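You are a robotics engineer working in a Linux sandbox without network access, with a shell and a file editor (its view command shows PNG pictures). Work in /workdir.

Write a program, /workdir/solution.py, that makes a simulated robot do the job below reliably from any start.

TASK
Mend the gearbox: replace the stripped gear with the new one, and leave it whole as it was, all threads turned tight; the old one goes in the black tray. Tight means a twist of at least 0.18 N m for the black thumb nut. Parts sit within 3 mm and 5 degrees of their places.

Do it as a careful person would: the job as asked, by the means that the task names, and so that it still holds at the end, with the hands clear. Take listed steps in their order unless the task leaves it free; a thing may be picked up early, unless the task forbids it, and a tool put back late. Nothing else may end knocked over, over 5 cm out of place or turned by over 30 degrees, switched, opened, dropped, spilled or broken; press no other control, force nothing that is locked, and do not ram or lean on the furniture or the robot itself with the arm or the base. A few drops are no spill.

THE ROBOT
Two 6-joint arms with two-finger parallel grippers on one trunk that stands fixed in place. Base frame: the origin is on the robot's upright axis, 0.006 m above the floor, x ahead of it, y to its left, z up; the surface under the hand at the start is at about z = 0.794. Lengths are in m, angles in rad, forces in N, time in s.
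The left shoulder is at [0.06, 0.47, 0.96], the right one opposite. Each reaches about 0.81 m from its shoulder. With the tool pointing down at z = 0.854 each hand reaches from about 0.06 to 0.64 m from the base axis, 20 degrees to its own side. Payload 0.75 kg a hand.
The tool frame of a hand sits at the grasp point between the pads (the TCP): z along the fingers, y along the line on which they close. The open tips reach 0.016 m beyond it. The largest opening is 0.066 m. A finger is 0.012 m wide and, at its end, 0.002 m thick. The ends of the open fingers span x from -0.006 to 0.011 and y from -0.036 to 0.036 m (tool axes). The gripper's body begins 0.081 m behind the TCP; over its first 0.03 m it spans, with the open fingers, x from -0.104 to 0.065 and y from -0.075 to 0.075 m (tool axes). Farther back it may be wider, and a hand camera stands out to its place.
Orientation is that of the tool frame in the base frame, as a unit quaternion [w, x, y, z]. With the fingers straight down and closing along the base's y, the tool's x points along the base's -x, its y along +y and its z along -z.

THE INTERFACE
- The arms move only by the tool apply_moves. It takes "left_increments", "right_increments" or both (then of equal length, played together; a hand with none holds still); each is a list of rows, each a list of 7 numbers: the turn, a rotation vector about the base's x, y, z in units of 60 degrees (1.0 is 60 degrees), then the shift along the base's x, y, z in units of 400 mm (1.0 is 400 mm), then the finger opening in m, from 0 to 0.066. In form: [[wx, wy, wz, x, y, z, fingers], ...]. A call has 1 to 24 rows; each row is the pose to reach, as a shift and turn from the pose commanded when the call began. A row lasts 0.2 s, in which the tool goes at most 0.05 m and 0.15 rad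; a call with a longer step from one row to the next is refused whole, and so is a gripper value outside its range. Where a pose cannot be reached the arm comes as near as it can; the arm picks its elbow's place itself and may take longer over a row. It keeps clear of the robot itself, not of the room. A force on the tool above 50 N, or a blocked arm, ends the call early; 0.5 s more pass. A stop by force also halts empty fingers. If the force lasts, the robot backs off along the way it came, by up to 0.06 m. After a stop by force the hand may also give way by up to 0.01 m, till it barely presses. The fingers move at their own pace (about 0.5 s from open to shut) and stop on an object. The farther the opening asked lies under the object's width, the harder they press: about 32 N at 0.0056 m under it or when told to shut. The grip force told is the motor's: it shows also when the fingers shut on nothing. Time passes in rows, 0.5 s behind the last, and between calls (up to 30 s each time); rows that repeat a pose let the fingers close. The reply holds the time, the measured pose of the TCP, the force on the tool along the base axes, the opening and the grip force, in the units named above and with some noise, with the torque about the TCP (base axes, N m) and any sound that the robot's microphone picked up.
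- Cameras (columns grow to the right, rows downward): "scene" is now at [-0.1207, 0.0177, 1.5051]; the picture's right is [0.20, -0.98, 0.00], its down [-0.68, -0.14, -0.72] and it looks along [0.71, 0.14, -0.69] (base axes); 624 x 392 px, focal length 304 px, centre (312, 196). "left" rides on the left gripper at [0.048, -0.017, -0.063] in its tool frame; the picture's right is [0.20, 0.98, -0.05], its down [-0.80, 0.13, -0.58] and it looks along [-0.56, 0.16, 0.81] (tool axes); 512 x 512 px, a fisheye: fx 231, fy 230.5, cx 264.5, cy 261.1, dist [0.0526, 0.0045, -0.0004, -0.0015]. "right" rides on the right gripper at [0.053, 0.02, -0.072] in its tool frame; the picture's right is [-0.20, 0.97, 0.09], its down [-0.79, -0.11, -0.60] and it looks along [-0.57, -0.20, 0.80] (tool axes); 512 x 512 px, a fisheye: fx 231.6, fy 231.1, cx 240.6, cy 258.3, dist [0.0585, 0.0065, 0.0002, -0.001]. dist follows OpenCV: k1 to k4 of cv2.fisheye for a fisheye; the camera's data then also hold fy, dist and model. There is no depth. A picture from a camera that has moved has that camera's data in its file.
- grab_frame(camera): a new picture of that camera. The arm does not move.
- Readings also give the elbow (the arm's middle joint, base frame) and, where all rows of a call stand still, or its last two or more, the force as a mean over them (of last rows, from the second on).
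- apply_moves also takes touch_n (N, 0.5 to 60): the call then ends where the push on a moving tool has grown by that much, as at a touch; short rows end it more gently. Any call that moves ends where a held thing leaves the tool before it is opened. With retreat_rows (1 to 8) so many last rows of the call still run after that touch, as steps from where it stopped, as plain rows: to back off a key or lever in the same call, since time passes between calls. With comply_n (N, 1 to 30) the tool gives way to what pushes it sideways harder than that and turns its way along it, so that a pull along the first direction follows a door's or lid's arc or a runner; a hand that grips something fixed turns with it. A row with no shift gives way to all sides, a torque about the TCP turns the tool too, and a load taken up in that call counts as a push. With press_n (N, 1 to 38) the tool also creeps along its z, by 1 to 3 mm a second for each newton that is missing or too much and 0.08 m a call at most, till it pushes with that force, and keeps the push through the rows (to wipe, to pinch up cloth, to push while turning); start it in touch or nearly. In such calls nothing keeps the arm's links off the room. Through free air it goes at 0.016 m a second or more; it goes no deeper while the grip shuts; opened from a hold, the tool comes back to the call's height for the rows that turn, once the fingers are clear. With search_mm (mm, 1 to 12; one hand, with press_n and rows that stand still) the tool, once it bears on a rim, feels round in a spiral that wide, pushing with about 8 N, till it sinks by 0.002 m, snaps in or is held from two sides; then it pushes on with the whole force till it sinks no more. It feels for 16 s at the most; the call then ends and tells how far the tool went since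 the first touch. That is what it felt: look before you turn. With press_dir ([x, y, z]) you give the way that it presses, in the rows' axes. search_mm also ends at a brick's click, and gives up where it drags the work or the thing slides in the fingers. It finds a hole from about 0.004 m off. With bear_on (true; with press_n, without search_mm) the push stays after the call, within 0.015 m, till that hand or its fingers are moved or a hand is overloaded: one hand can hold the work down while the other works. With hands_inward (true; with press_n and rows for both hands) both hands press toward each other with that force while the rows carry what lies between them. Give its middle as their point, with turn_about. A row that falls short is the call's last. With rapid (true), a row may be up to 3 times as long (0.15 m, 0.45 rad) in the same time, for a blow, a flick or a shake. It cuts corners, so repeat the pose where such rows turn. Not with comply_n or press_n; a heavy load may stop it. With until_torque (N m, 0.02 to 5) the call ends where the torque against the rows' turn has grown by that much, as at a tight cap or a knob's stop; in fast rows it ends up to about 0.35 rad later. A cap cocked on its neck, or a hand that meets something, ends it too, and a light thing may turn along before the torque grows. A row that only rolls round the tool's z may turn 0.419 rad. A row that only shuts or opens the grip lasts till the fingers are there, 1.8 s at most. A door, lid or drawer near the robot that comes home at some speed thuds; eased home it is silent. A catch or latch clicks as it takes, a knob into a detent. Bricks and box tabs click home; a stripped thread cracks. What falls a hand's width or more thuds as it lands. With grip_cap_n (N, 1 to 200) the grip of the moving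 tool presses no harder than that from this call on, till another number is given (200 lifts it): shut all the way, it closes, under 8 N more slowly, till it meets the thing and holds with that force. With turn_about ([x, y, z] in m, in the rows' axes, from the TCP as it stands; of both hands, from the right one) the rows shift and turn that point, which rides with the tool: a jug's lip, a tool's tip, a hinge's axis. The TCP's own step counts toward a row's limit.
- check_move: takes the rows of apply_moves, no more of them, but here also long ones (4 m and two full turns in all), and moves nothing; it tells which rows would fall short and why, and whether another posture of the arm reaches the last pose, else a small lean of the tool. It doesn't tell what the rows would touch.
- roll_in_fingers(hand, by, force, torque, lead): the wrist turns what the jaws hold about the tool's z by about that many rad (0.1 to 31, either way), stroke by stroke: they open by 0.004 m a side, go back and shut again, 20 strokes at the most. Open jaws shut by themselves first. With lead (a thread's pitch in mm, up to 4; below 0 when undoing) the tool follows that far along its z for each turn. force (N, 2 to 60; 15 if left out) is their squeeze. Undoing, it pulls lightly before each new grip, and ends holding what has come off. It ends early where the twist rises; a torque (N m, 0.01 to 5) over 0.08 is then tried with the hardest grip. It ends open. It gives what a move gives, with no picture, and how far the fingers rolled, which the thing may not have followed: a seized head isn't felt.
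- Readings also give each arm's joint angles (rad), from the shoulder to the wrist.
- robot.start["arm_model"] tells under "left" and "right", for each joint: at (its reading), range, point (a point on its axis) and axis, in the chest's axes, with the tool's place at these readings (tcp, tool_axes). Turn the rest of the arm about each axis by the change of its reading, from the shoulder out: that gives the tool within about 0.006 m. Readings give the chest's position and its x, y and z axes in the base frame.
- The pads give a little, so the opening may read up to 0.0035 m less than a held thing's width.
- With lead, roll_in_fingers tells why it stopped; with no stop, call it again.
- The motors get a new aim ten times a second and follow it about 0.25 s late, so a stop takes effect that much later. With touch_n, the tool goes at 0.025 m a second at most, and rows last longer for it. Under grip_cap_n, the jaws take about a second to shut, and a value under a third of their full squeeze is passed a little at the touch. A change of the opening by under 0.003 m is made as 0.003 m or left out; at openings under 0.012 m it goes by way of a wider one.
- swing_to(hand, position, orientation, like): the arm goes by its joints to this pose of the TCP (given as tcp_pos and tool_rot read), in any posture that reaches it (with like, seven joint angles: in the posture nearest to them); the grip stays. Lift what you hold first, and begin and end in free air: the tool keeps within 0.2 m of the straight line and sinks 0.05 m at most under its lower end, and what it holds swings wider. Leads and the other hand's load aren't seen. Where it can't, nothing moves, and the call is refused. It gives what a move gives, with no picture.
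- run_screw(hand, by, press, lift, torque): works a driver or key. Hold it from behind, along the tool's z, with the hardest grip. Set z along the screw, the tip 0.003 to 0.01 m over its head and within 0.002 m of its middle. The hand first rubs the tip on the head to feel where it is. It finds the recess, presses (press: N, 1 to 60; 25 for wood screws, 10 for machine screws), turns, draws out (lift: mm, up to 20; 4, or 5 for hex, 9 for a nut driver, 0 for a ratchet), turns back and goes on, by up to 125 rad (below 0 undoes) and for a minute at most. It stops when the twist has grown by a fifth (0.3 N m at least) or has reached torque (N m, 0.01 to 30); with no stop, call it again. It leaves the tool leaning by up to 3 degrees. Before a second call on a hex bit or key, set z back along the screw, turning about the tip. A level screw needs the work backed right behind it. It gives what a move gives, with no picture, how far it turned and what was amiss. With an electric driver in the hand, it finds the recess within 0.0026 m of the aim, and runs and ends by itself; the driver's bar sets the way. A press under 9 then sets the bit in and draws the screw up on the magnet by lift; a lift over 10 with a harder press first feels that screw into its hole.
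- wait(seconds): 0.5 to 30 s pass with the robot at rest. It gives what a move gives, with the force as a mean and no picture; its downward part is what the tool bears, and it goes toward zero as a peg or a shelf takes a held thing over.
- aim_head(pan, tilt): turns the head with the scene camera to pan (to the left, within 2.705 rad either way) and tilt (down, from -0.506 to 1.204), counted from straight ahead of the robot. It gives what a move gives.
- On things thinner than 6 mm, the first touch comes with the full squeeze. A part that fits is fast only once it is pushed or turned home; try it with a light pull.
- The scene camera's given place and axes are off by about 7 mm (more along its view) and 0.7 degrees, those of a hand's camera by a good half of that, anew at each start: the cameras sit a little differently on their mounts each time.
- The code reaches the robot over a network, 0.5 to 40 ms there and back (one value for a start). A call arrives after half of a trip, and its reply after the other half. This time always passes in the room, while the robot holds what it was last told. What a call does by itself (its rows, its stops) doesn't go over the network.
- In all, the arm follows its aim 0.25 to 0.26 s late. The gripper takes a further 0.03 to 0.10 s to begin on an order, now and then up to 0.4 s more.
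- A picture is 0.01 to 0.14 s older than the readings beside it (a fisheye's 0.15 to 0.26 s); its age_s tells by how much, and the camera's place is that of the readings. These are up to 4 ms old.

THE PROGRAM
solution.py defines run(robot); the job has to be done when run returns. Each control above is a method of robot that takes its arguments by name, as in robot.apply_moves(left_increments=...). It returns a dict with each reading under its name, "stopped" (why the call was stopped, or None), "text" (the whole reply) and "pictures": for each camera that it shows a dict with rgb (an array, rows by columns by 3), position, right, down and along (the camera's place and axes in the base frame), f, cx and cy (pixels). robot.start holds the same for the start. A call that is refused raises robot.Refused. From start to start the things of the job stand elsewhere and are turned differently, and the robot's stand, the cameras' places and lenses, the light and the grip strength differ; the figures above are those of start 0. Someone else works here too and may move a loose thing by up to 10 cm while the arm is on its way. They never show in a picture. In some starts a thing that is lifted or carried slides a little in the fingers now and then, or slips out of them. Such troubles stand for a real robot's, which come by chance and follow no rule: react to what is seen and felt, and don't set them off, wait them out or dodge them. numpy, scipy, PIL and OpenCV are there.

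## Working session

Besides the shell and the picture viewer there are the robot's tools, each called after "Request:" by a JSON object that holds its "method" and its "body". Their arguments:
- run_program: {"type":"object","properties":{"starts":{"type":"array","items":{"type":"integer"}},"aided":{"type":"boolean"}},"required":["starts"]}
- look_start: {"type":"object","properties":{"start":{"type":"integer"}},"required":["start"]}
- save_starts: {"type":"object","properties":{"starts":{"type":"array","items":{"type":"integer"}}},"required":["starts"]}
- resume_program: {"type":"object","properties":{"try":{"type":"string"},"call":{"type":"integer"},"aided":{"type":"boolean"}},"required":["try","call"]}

Start 0 reads:
t: 0.0
left_tcp_pos: [0.3136, 0.1663, 1.061]
left_tool_rot: [-0.003, 0.0, 1.0, 0.004]
left_contact_force: [-0.1, 0.4, -0.5]
left_moment: [0.02, 0.0, 0.01]
left_opening: 0.066
left_grip_force: 0.0
left_joint angles: [0.874, 0.129, 0.0, 1.405, 0.0, 1.616, 0.874]
left_elbow: [0.123, 0.3951, 1.25]
right_tcp_pos: [0.3442, -0.0831, 1.0336]
right_tool_rot: [-0.005, 0.0, 1.0, -0.006]
right_contact_force: [0.2, -0.9, -0.3]
right_moment: [0.03, -0.02, 0.01]
right_opening: 0.066
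right_grip_force: 0.1
right_joint angles: [0.937, 0.452, 0.0, 1.021, 0.002, 1.686, 0.935]
right_elbow: [0.169, -0.321, 1.2042]
chest position: [-0.0, 0.0, 0.9601]
chest axes: [[1.0, 0.0, 0.0], [0.0, 1.0, 0.0], [0.0, 0.0, 1.0]]
head pan, tilt: [0.201, 0.764]
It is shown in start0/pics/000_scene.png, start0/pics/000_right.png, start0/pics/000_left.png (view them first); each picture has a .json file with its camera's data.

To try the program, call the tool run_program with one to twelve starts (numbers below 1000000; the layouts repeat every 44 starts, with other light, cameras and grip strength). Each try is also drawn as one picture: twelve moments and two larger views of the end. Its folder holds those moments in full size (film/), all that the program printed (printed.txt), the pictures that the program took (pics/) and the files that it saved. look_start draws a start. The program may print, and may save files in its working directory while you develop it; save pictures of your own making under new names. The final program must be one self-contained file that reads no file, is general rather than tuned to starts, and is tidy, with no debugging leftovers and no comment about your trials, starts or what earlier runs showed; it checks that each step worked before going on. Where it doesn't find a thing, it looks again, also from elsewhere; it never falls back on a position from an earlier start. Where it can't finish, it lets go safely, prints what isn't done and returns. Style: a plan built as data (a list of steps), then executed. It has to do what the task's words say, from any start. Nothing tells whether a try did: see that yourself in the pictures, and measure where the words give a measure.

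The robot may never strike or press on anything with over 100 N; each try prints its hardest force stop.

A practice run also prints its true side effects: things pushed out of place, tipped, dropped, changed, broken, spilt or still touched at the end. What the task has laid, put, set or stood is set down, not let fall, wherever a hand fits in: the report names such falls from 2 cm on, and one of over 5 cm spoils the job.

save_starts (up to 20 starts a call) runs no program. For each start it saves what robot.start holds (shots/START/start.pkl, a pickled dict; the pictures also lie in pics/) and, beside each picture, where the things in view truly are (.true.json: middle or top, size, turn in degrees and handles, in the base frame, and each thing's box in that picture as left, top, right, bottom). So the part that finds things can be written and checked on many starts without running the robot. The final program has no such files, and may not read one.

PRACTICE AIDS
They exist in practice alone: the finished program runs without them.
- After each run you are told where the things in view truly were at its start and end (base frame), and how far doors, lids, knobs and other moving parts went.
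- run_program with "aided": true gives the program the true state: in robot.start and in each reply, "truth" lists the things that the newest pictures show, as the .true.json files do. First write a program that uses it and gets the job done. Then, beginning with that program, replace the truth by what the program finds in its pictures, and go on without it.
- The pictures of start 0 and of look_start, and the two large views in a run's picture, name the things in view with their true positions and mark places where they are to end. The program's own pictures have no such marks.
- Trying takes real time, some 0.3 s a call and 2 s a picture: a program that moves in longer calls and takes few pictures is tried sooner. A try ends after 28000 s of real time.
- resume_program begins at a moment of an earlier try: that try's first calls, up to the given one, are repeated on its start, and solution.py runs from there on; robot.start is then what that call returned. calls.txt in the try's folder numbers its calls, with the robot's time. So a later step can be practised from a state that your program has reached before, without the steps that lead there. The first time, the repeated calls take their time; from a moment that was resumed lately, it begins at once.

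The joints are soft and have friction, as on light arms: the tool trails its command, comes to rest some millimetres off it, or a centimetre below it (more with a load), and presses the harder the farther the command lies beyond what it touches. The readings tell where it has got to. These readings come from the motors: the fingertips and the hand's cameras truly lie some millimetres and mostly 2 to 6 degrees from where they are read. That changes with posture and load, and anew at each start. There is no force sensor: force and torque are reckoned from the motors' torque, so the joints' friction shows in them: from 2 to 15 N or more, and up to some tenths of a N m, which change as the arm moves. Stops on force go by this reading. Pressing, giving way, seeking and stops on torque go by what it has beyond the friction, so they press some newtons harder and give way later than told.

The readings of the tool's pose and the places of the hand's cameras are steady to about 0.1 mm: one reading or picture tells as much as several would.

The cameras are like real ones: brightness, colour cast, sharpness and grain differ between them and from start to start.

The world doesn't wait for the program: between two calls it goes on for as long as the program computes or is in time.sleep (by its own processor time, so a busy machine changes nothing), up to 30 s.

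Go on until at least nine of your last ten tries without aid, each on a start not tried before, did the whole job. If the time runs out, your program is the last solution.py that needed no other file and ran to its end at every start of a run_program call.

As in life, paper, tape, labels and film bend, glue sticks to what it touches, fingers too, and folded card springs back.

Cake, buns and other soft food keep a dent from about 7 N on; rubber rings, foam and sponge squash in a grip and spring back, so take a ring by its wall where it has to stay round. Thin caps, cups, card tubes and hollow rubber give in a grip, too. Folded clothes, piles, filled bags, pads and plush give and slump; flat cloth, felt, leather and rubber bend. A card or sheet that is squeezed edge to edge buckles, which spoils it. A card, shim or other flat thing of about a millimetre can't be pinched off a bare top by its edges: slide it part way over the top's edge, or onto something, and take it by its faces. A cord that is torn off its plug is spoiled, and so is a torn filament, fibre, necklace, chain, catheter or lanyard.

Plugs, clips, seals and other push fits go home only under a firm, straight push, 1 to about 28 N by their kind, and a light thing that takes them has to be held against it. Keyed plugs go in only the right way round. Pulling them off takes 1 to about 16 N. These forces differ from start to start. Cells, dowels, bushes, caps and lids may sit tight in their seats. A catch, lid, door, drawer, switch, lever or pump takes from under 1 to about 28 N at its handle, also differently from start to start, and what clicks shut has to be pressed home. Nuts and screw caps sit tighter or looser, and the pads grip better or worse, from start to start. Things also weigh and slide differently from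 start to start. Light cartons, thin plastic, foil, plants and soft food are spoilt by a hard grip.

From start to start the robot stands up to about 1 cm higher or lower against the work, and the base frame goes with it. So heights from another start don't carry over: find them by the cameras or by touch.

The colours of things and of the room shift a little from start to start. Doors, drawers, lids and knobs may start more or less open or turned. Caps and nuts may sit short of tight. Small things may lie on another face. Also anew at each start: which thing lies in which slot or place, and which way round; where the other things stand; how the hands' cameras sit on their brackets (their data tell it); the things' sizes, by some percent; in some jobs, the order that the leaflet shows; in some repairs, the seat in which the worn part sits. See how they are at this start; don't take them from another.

```bash
cd /workdir && ls -laR . | head -50 && cat start0/pics/*.json && nproc && free -g && python3 -c "import cv2, scipy, numpy; print(cv2.__version__, scipy.__version__, numpy.__version__)"; pip list 2>/dev/null
```

```text
.:
total 16
drwxr-xr-x  4 agent agent 4096 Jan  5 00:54 .
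drwxr-xr-x 22 root  root  4096 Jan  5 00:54 ..
drwxr-xr-x  2 agent agent 4096 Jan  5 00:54 pics
drwxr-xr-x  3 agent agent 4096 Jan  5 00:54 start0

./pics:
total 8
drwxr-xr-x 2 agent agent 4096 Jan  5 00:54 .
drwxr-xr-x 4 agent agent 4096 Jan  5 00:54 ..

./start0:
total 12
drwxr-xr-x 3 agent agent 4096 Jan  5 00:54 .
drwxr-xr-x 4 agent agent 4096 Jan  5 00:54 ..
drwxr-xr-x 2 agent agent 4096 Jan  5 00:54 pics

./start0/pics:
total 1168
drwxr-xr-x 2 agent agent   4096 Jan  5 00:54 .
drwxr-xr-x 3 agent agent   4096 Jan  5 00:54 ..
-rw-r--r-- 1 agent agent    272 Jan  1  1970 000_left.json
-rw-r--r-- 1 agent agent 412218 Jan  1  1970 000_left.png
-rw-r--r-- 1 agent agent    272 Jan  1  1970 000_right.json
-rw-r--r-- 1 agent agent 349476 Jan  1  1970 000_right.png
-rw-r--r-- 1 agent agent    195 Jan  1  1970 000_scene.json
-rw-r--r-- 1 agent agent 408433 Jan  1  1970 000_scene.png
{"position": [0.2658, 0.148, 1.124], "right": [-0.2017, 0.9774, 0.0632], "down": [0.8068, 0.1292, 0.5766], "along": [0.5554, 0.1672, -0.8146], "f": 231.0, "cx": 264.5, "cy": 261.1, "fy": 230.5, "dist": [0.0526, 0.0045, -0.0004, -0.0015], "model": "fisheye", "age_s": 0.22}{"position": [0.2916, -0.0622, 1.105], "right": [0.2033, 0.9734, -0.1053], "down": [0.8, -0.1031, 0.5912], "along": [0.5646, -0.2044, -0.7996], "f": 231.6, "cx": 240.6, "cy": 258.3, "fy": 231.1, "dist": [0.0585, 0.0065, 0.0002, -0.001], "model": "fisheye", "age_s": 0.231}{"position": [-0.1207, 0.0177, 1.5051], "right": [0.2, -0.9798, 0.0], "down": [-0.6782, -0.1385, -0.7217], "along": [0.7072, 0.1444, -0.6922], "f": 304.0, "cx": 312.0, "cy": 196.0, "age_s": 0.04}2
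               total        used        free      shared  buff/cache   available
Mem:               3           0           3           0           0           3
Swap:              0           0           0
4.12.0 1.16.1 2.3.5
```

View /workdir/start0/pics/000_scene.png

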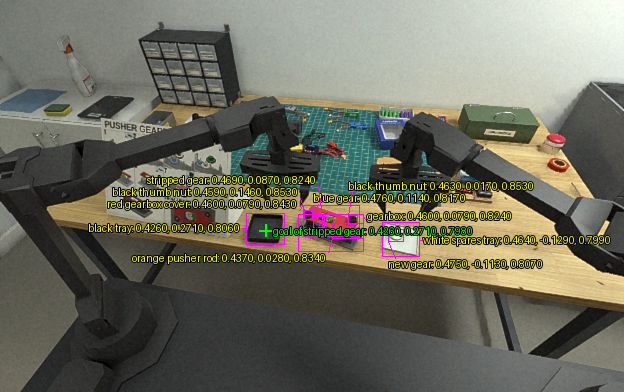

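View /workdir/start0/pics/000_right.png

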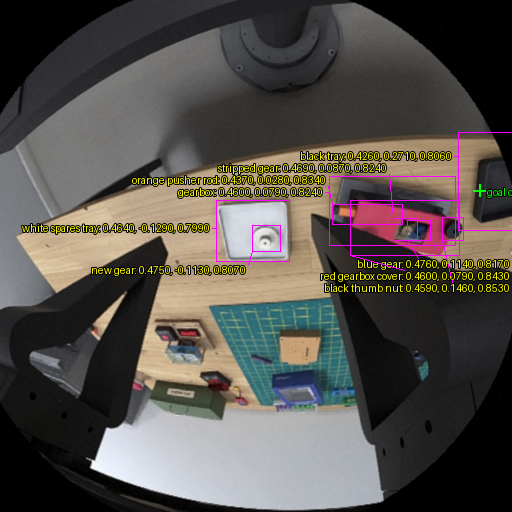

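View /workdir/start0/pics/000_left.png

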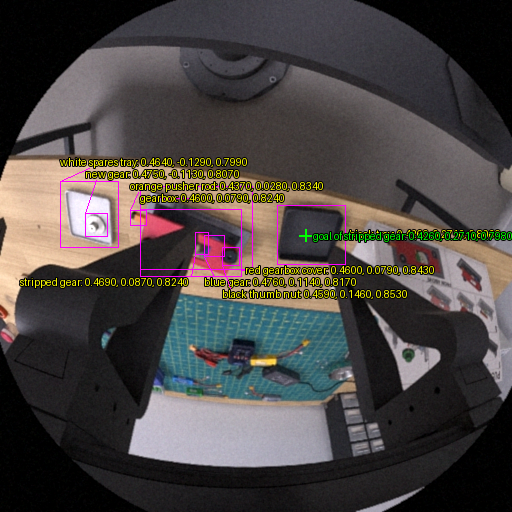

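Request:
{"method": "save_starts", "body": {"starts": [0,1,2,3,4,5,6,7,8,9,10,11,12,13,14,15,16,17,18,19]}}

```text
shots/0: start.pkl, pics/000_scene.true.json, pics/000_right.true.json, pics/000_left.true.json
shots/1: start.pkl, pics/000_scene.true.json, pics/000_right.true.json, pics/000_left.true.json
shots/2: start.pkl, pics/000_scene.true.json, pics/000_right.true.json, pics/000_left.true.json
shots/3: start.pkl, pics/000_scene.true.json, pics/000_right.true.json, pics/000_left.true.json
shots/4: start.pkl, pics/000_scene.true.json, pics/000_right.true.json, pics/000_left.true.json
shots/5: start.pkl, pics/000_scene.true.json, pics/000_right.true.json, pics/000_left.true.json
shots/6: start.pkl, pics/000_scene.true.json, pics/000_right.true.json, pics/000_left.true.json
shots/7: start.pkl, pics/000_scene.true.json, pics/000_right.true.json, pics/000_left.true.json
shots/8: start.pkl, pics/000_scene.true.json, pics/000_right.true.json, pics/000_left.true.json
shots/9: start.pkl, pics/000_scene.true.json, pics/000_right.true.json, pics/000_left.true.json
shots/10: start.pkl, pics/000_scene.true.json, pics/000_right.true.json, pics/000_left.true.json
shots/11: start.pkl, pics/000_scene.true.json, pics/000_right.true.json, pics/000_left.true.json
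shots/12: start.pkl, pics/000_scene.true.json, pics/000_right.true.json, pics/000_left.true.json
shots/13: start.pkl, pics/000_scene.true.json, pics/000_right.true.json, pics/000_left.true.json
shots/14: start.pkl, pics/000_scene.true.json, pics/000_right.true.json, pics/000_left.true.json
shots/15: start.pkl, pics/000_scene.true.json, pics/000_right.true.json, pics/000_left.true.json
shots/16: start.pkl, pics/000_scene.true.json, pics/000_right.true.json, pics/000_left.true.json
shots/17: start.pkl, pics/000_scene.true.json, pics/000_right.true.json, pics/000_left.true.json
shots/18: start.pkl, pics/000_scene.true.json, pics/000_right.true.json, pics/000_left.true.json
shots/19: start.pkl, pics/000_scene.true.json, pics/000_right.true.json, pics/000_left.true.json
```

```bash
cd /workdir && ls -R shots/0 && cat shots/0/pics/000_scene.true.json && echo && cat shots/0/pics/000_left.true.json && python3 -c "
import pickle
d=pickle.load(open('shots/0/start.pkl','rb'))
for k,v in d.items():
    if k=='pictures':
        for c,p in v.items(): print(c,{a:(b if a!='rgb' else b.shape) for a,b in p.items()})
    else: print(k,repr(v))
"
```

```text
shots/0:
pics
start.pkl

shots/0/pics:
000_left.json
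000_left.png
000_left.true.json
000_right.json
000_right.png
000_right.true.json
000_scene.json
000_scene.png
000_scene.true.json
{"time_s": 0.0, "things": [{"name": "gearbox", "centre": [0.46, 0.079, 0.824], "size": [0.179, 0.084, 0.059], "yaw": -105.0, "tilt": 0, "foot_top_z": [0.794, 0.853], "box": [298, 214, 363, 251]}, {"name": "blue gear", "centre": [0.476, 0.114, 0.817], "size": [0.038, 0.038, 0.018], "yaw": -105.0, "tilt": 0, "foot_top_z": [0.808, 0.826], "box": [313, 216, 324, 227]}, {"name": "new gear", "centre": [0.475, -0.113, 0.807], "size": [0.038, 0.038, 0.018], "yaw": -91.0, "tilt": 0, "foot_top_z": [0.798, 0.816], "box": [388, 229, 403, 241]}, {"name": "orange pusher rod", "centre": [0.437, 0.028, 0.834], "size": [0.093, 0.01, 0.011], "yaw": -105.0, "tilt": 0, "foot_top_z": [0.829, 0.84], "box": [332, 223, 363, 238]}, {"name": "red gearbox cover", "centre": [0.46, 0.079, 0.843], "size": [0.151, 0.058, 0.005], "yaw": -105.0, "tilt": 0, "foot_top_z": [0.841, 0.846], "box": [303, 205, 359, 236]}, {"name": "black thumb nut", "centre": [0.459, 0.146, 0.853], "size": [0.025, 0.025, 0.014], "yaw": -105.0, "tilt": 0, "foot_top_z": [0.846, 0.86], "box": [304, 210, 312, 219]}, {"name": "black thumb nut", "centre": [0.463, 0.017, 0.853], "size": [0.025, 0.025, 0.014], "yaw": 89.0, "tilt": 0, "foot_top_z": [0.846, 0.86], "box": [348, 215, 357, 224]}, {"name": "stripped gear", "centre": [0.469, 0.087, 0.824], "size": [0.038, 0.038, 0.018], "yaw": -105.0, "tilt": 0, "foot_top_z": [0.815, 0.833], "box": [322, 217, 333, 229]}, {"name": "black tray", "top": [0.426, 0.271, 0.798], "size": [0.09, 0.09], "yaw": -84.0}, {"name": "white spares tray", "centre": [0.464, -0.129, 0.799], "size": [0.099, 0.099, 0.009], "yaw": -96.0, "tilt": 0, "foot_top_z": [0.794, 0.803], "box":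 [382, 222, 419, 256]}, {"name": "black tray", "centre": [0.426, 0.271, 0.806], "size": [0.097, 0.097, 0.023], "yaw": -84.0, "tilt": 0, "foot_top_z": [0.794, 0.817], "box": [246, 213, 284, 244]}]}
{"time_s": 0.0, "things": [{"name": "gearbox", "centre": [0.46, 0.079, 0.824], "size": [0.179, 0.084, 0.059], "yaw": -105.0, "tilt": 0, "foot_top_z": [0.794, 0.853], "box": [140, 186, 252, 269]}, {"name": "blue gear", "centre": [0.476, 0.114, 0.817], "size": [0.038, 0.038, 0.018], "yaw": -105.0, "tilt": 0, "foot_top_z": [0.808, 0.826], "box": [204, 235, 224, 256]}, {"name": "new gear", "centre": [0.475, -0.113, 0.807], "size": [0.038, 0.038, 0.018], "yaw": -91.0, "tilt": 0, "foot_top_z": [0.798, 0.816], "box": [85, 213, 107, 236]}, {"name": "orange pusher rod", "centre": [0.437, 0.028, 0.834], "size": [0.093, 0.01, 0.011], "yaw": -105.0, "tilt": 0, "foot_top_z": [0.829, 0.84], "box": [130, 210, 146, 225]}, {"name": "red gearbox cover", "centre": [0.46, 0.079, 0.843], "size": [0.151, 0.058, 0.005], "yaw": -105.0, "tilt": 0, "foot_top_z": [0.841, 0.846], "box": [140, 209, 241, 276]}, {"name": "black thumb nut", "centre": [0.459, 0.146, 0.853], "size": [0.025, 0.025, 0.014], "yaw": -105.0, "tilt": 0, "foot_top_z": [0.846, 0.86], "box": [222, 247, 239, 265]}, {"name": "black thumb nut", "centre": [0.463, 0.017, 0.853], "size": [0.025, 0.025, 0.014], "yaw": 89.0, "tilt": 0, "foot_top_z": [0.846, 0.86]}, {"name": "stripped gear", "centre": [0.469, 0.087, 0.824], "size": [0.038, 0.038, 0.018], "yaw": -105.0, "tilt": 0, "foot_top_z": [0.815, 0.833], "box": [195, 232, 208, 254]}, {"name": "black tray", "top": [0.426, 0.271, 0.798], "size": [0.09, 0.09], "yaw": -84.0}, {"name": "white spares tray", "centre": [0.464, -0.129, 0.799], "size": [0.099, 0.099, 0.009], "yaw": -96.0, "tilt": 0,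 "foot_top_z": [0.794, 0.803], "box": [60, 181, 118, 247]}, {"name": "black tray", "centre": [0.426, 0.271, 0.806], "size": [0.097, 0.097, 0.023], "yaw": -84.0, "tilt": 0, "foot_top_z": [0.794, 0.817], "box": [277, 205, 345, 264]}]}stopped None
text 't: 0.0\nleft_tcp_pos: [0.3136, 0.1663, 1.061]\nleft_tool_rot: [-0.003, 0.0, 1.0, 0.004]\nleft_contact_force: [-0.1, 0.4, -0.5]\nleft_moment: [0.02, 0.0, 0.01]\nleft_opening: 0.066\nleft_grip_force: 0.0\nleft_joint angles: [0.874, 0.129, 0.0, 1.405, 0.0, 1.616, 0.874]\nleft_elbow: [0.123, 0.3951, 1.25]\nright_tcp_pos: [0.3442, -0.0831, 1.0336]\nright_tool_rot: [-0.005, 0.0, 1.0, -0.006]\nright_contact_force: [0.2, -0.9, -0.3]\nright_moment: [0.03, -0.02, 0.01]\nright_opening: 0.066\nright_grip_force: 0.1\nright_joint angles: [0.937, 0.452, 0.0, 1.021, 0.002, 1.686, 0.935]\nright_elbow: [0.169, -0.321, 1.2042]\nchest position: [-0.0, 0.0, 0.9601]\nchest axes: [[1.0, 0.0, 0.0], [0.0, 1.0, 0.0], [0.0, 0.0, 1.0]]\nhead pan, tilt: [0.201, 0.764]'
t 0.0
left_tcp_pos [0.3136, 0.1663, 1.061]
left_tool_rot [-0.003, 0.0, 1.0, 0.004]
left_contact_force [-0.1, 0.4, -0.5]
left_moment [0.02, 0.0, 0.01]
left_opening 0.066
left_grip_force 0.0
left_joint angles [0.874, 0.129, 0.0, 1.405, 0.0, 1.616, 0.874]
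left_elbow [0.123, 0.3951, 1.25]
right_tcp_pos [0.3442, -0.0831, 1.0336]
right_tool_rot [-0.005, 0.0, 1.0, -0.006]
right_contact_force [0.2, -0.9, -0.3]
right_moment [0.03, -0.02, 0.01]
right_opening 0.066
right_grip_force 0.1
right_joint angles [0.937, 0.452, 0.0, 1.021, 0.002, 1.686, 0.935]
right_elbow [0.169, -0.321, 1.2042]
chest position [-0.0, 0.0, 0.9601]
chest axes [[1.0, 0.0, 0.0], [0.0, 1.0, 0.0], [0.0, 0.0, 1.0]]
head pan, tilt [0.201, 0.764]
scene {'position': array([-0.1207,  0.0177,  1.5051]), 'right': array([ 0.2   , -0.9798,  0.    ]), 'down': array([-0.6782, -0.1385, -0.7217]), 'along': array([ 0.7072,  0.1444, -0.6922]), 'f': 304.0, 'cx': 312.0, 'cy': 196.0, 'age_s': 0.04, 'rgb': (392, 624, 3)}
right {'position': array([ 0.2916, -0.0622,  1.105 ]), 'right': array([ 0.2033,  0.9734, -0.1053]), 'down': array([ 0.8   , -0.1031,  0.5912]), 'along': array([ 0.5646, -0.2044, -0.7996]), 'f': 231.6, 'cx': 240.6, 'cy': 258.3, 'fy': 231.1, 'dist': array([ 0.0585,  0.0065,  0.0002, -0.001 ]), 'model': 'fisheye', 'age_s': 0.231, 'rgb': (512, 512, 3)}
left {'position': array([0.2658, 0.148 , 1.124 ]), 'right': array([-0.2017,  0.9774,  0.0632]), 'down': array([0.8068, 0.1292, 0.5766]), 'along': array([ 0.5554,  0.1672, -0.8146]), 'f': 231.0, 'cx': 264.5, 'cy': 261.1, 'fy': 230.5, 'dist': array([ 0.0526,  0.0045, -0.0004, -0.0015]), 'model': 'fisheye', 'age_s': 0.22, 'rgb': (512, 512, 3)}
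arm_model {'left': {'at': [0.87511, 0.1295, 0.00017, 1.40482, 0.00035, 1.61705, 0.87441], 'range': [[-3.05433, 3.05433], [-1.81514, 1.22173], [0.0, 0.0], [0.03491, 3.10669], [-3.05433, 3.05433], [-1.8326, 2.19911], [-3.05433, 3.05433]], 'point': [[0.06, 0.47, -0.0481], [0.06, 0.47, 0.0], [0.06, 0.47, 0.0], [0.1227, 0.3949, 0.2898], [0.2508, 0.2415, 0.2971], [0.3148, 0.1648, 0.3008], [0.3141, 0.1656, 0.196]], 'axis': [[0.0, 0.0, -1.0], [0.7676, 0.6409, 0.0], [0.0, 0.0, 0.0], [0.7676, 0.6409, 0.0], [-0.6405, 0.7671, -0.0365], [0.7676, 0.6409, -0.0004], [0.0065, -0.0072, 1.0]], 'slides': [False, False, False, False, False, False, False], 'tcp': [0.3136, 0.1662, 0.101], 'tool_axes': [[-1.0, -0.0001, 0.0057], [-0.0001, 1.0, 0.0072], [-0.0057, 0.0072, -1.0]]}, 'right': {'at': [0.93689, 0.45221, 0.0, 1.02032, 0.00105, 1.68581, 0.93532], 'range': [[-3.05433, 3.05433], [-1.81514, 1.22173], [0.0, 0.0], [0.03491, 3.10669], [-3.05433, 3.05433], [-1.8326, 2.19911], [-3.05433, 3.05433]], 'point': [[0.06, -0.47, -0.048], [0.06, -0.47, 0.0], [0.06, -0.47, 0.0], [0.1694, -0.3212, 0.2438], [0.2873, -0.1609, 0.2634], [0.3462, -0.0807, 0.2732], [0.3451, -0.082, 0.1685]], 'axis': [[0.0, 0.0, 1.0], [-0.8057, 0.5923, 0.0], [0.0, 0.0, 0.0], [-0.8057, 0.5923, 0.0], [0.5894, 0.8018, 0.0981], [-0.8058, 0.5922, 0.001], [-0.0108, -0.013, -0.9999]], 'slides': [False, False, False, False, False, False, False], 'tcp': [0.3441, -0.0833, 0.0735], 'tool_axes': [[-1.0, -0.0008, 0.01], [-0.0009, 0.9999, -0.013], [-0.01, -0.013, -0.9999]]}}
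```

Request:
{"method": "save_starts", "body": {"starts": [20,21,22,23,24,25,26,27,28,29,30,31,32,33,34,35,36,37,38,39]}}

```text
shots/20: start.pkl, pics/000_scene.true.json, pics/000_right.true.json, pics/000_left.true.json
shots/21: start.pkl, pics/000_scene.true.json, pics/000_right.true.json, pics/000_left.true.json
shots/22: start.pkl, pics/000_scene.true.json, pics/000_right.true.json, pics/000_left.true.json
shots/23: start.pkl, pics/000_scene.true.json, pics/000_right.true.json, pics/000_left.true.json
shots/24: start.pkl, pics/000_scene.true.json, pics/000_right.true.json, pics/000_left.true.json
shots/25: start.pkl, pics/000_scene.true.json, pics/000_right.true.json, pics/000_left.true.json
shots/26: start.pkl, pics/000_scene.true.json, pics/000_right.true.json, pics/000_left.true.json
shots/27: start.pkl, pics/000_scene.true.json, pics/000_right.true.json, pics/000_left.true.json
shots/28: start.pkl, pics/000_scene.true.json, pics/000_right.true.json, pics/000_left.true.json
shots/29: start.pkl, pics/000_scene.true.json, pics/000_right.true.json, pics/000_left.true.json
shots/30: start.pkl, pics/000_scene.true.json, pics/000_right.true.json, pics/000_left.true.json
shots/31: start.pkl, pics/000_scene.true.json, pics/000_right.true.json, pics/000_left.true.json
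shots/32: start.pkl, pics/000_scene.true.json, pics/000_right.true.json, pics/000_left.true.json
shots/33: start.pkl, pics/000_scene.true.json, pics/000_right.true.json, pics/000_left.true.json
shots/34: start.pkl, pics/000_scene.true.json, pics/000_right.true.json, pics/000_left.true.json
shots/35: start.pkl, pics/000_scene.true.json, pics/000_right.true.json, pics/000_left.true.json
shots/36: start.pkl, pics/000_scene.true.json, pics/000_right.true.json, pics/000_left.true.json
shots/37: start.pkl, pics/000_scene.true.json, pics/000_right.true.json, pics/000_left.true.json
shots/38: start.pkl, pics/000_scene.true.json, pics/000_right.true.json, pics/000_left.true.json
shots/39: start.pkl, pics/000_scene.true.json, pics/000_right.true.json, pics/000_left.true.json
```

Request:
{"method": "save_starts", "body": {"starts": [40,41,42,43,44,45,88]}}

```text
shots/40: start.pkl, pics/000_scene.true.json, pics/000_right.true.json, pics/000_left.true.json
shots/41: start.pkl, pics/000_scene.true.json, pics/000_right.true.json, pics/000_left.true.json
shots/42: start.pkl, pics/000_scene.true.json, pics/000_right.true.json, pics/000_left.true.json
shots/43: start.pkl, pics/000_scene.true.json, pics/000_right.true.json, pics/000_left.true.json
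shots/44: start.pkl, pics/000_scene.true.json, pics/000_right.true.json, pics/000_left.true.json
shots/45: start.pkl, pics/000_scene.true.json, pics/000_right.true.json, pics/000_left.true.json
shots/88: start.pkl, pics/000_scene.true.json, pics/000_right.true.json, pics/000_left.true.json
```

```bash
cd /workdir && cat > /tmp/a.py <<'E'
import json,pickle,glob,numpy as np
for s in list(range(46))+[88]:
    T={}
    for c in ['scene','left','right']:
        for t in json.load(open(f'shots/{s}/pics/000_{c}.true.json'))['things']:
            if 'centre' in t: T[(t['name'],tuple(t['centre']))]=t
    d=pickle.load(open(f'shots/{s}/start.pkl','rb'))
    g=[t for k,t in T.items() if k[0]=='gearbox'][0]
    a=np.radians(g['yaw']);R=np.array([[np.cos(a),np.sin(a)],[-np.sin(a),np.cos(a)]])
    print(s,'box',g['centre'],g['size'],g['yaw'],g['foot_top_z'],'L',d['left_tcp_pos'],'R',d['right_tcp_pos'])
    out=''
    for k,t in T.items():
        if k[0] in('gearbox',):continue
        if k[0] in ('black tray','white spares tray','new gear'):
            out+=f" | {k[0]} {t['centre'][:2]} {t['size'][0]} {t['yaw']}"
    print('    ',out);out=''
    for k,t in T.items():
        if k[0] not in ('gearbox','black tray','white spares tray','new gear'):
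            out+=f" | {k[0][:9]} {np.round(1000*R@(np.array(t['centre'][:2])-g['centre'][:2])).astype(int)} z{np.round(1000*(np.array(t['foot_top_z'])-g['foot_top_z'][0])).astype(int)} {t['size'][0]} {(t['yaw']-g['yaw'])%360:.0f}"
    print('    ',out)
E
python3 /tmp/a.py
```

```text
0 box [0.46, 0.079, 0.824] [0.179, 0.084, 0.059] -105.0 [0.794, 0.853] L [0.3136, 0.1663, 1.061] R [0.3442, -0.0831, 1.0336]
      | new gear [0.475, -0.113] 0.038 -91.0 | white spares tray [0.464, -0.129] 0.099 -96.0 | black tray [0.426, 0.271] 0.097 -84.0
      | blue gear [-38   6] z[14 32] 0.038 0 | orange pu [55 -9] z[35 46] 0.093 0 | red gearb [0 0] z[47 52] 0.151 0 | black thu [-64 -18] z[52 66] 0.025 0 | black thu [59 19] z[52 66] 0.025 194 | stripped  [-10   7] z[21 39] 0.038 0
1 box [0.405, 0.046, 0.828] [0.187, 0.087, 0.062] -90.0 [0.797, 0.859] L [0.3121, 0.1671, 1.0454] R [0.2777, -0.0835, 1.0679]
      | new gear [0.331, 0.193] 0.04 -148.0 | white spares tray [0.35, 0.213] 0.097 -71.0 | black tray [0.343, -0.149] 0.1 -81.0Traceback (most recent call last):
  File "/tmp/a.py", line 19, in <module>
    out+=f" | {k[0][:9]} {np.round(1000*R@(np.array(t['centre'][:2])-g['centre'][:2])).astype(int)} z{np.round(1000*(np.array(t['foot_top_z'])-g['foot_top_z'][0])).astype(int)} {t['size'][0]} {(t['yaw']-g['yaw'])%360:.0f}"
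                                                                                                                              ~^^^^^^^^^^^^^^
KeyError: 'foot_top_z'
```

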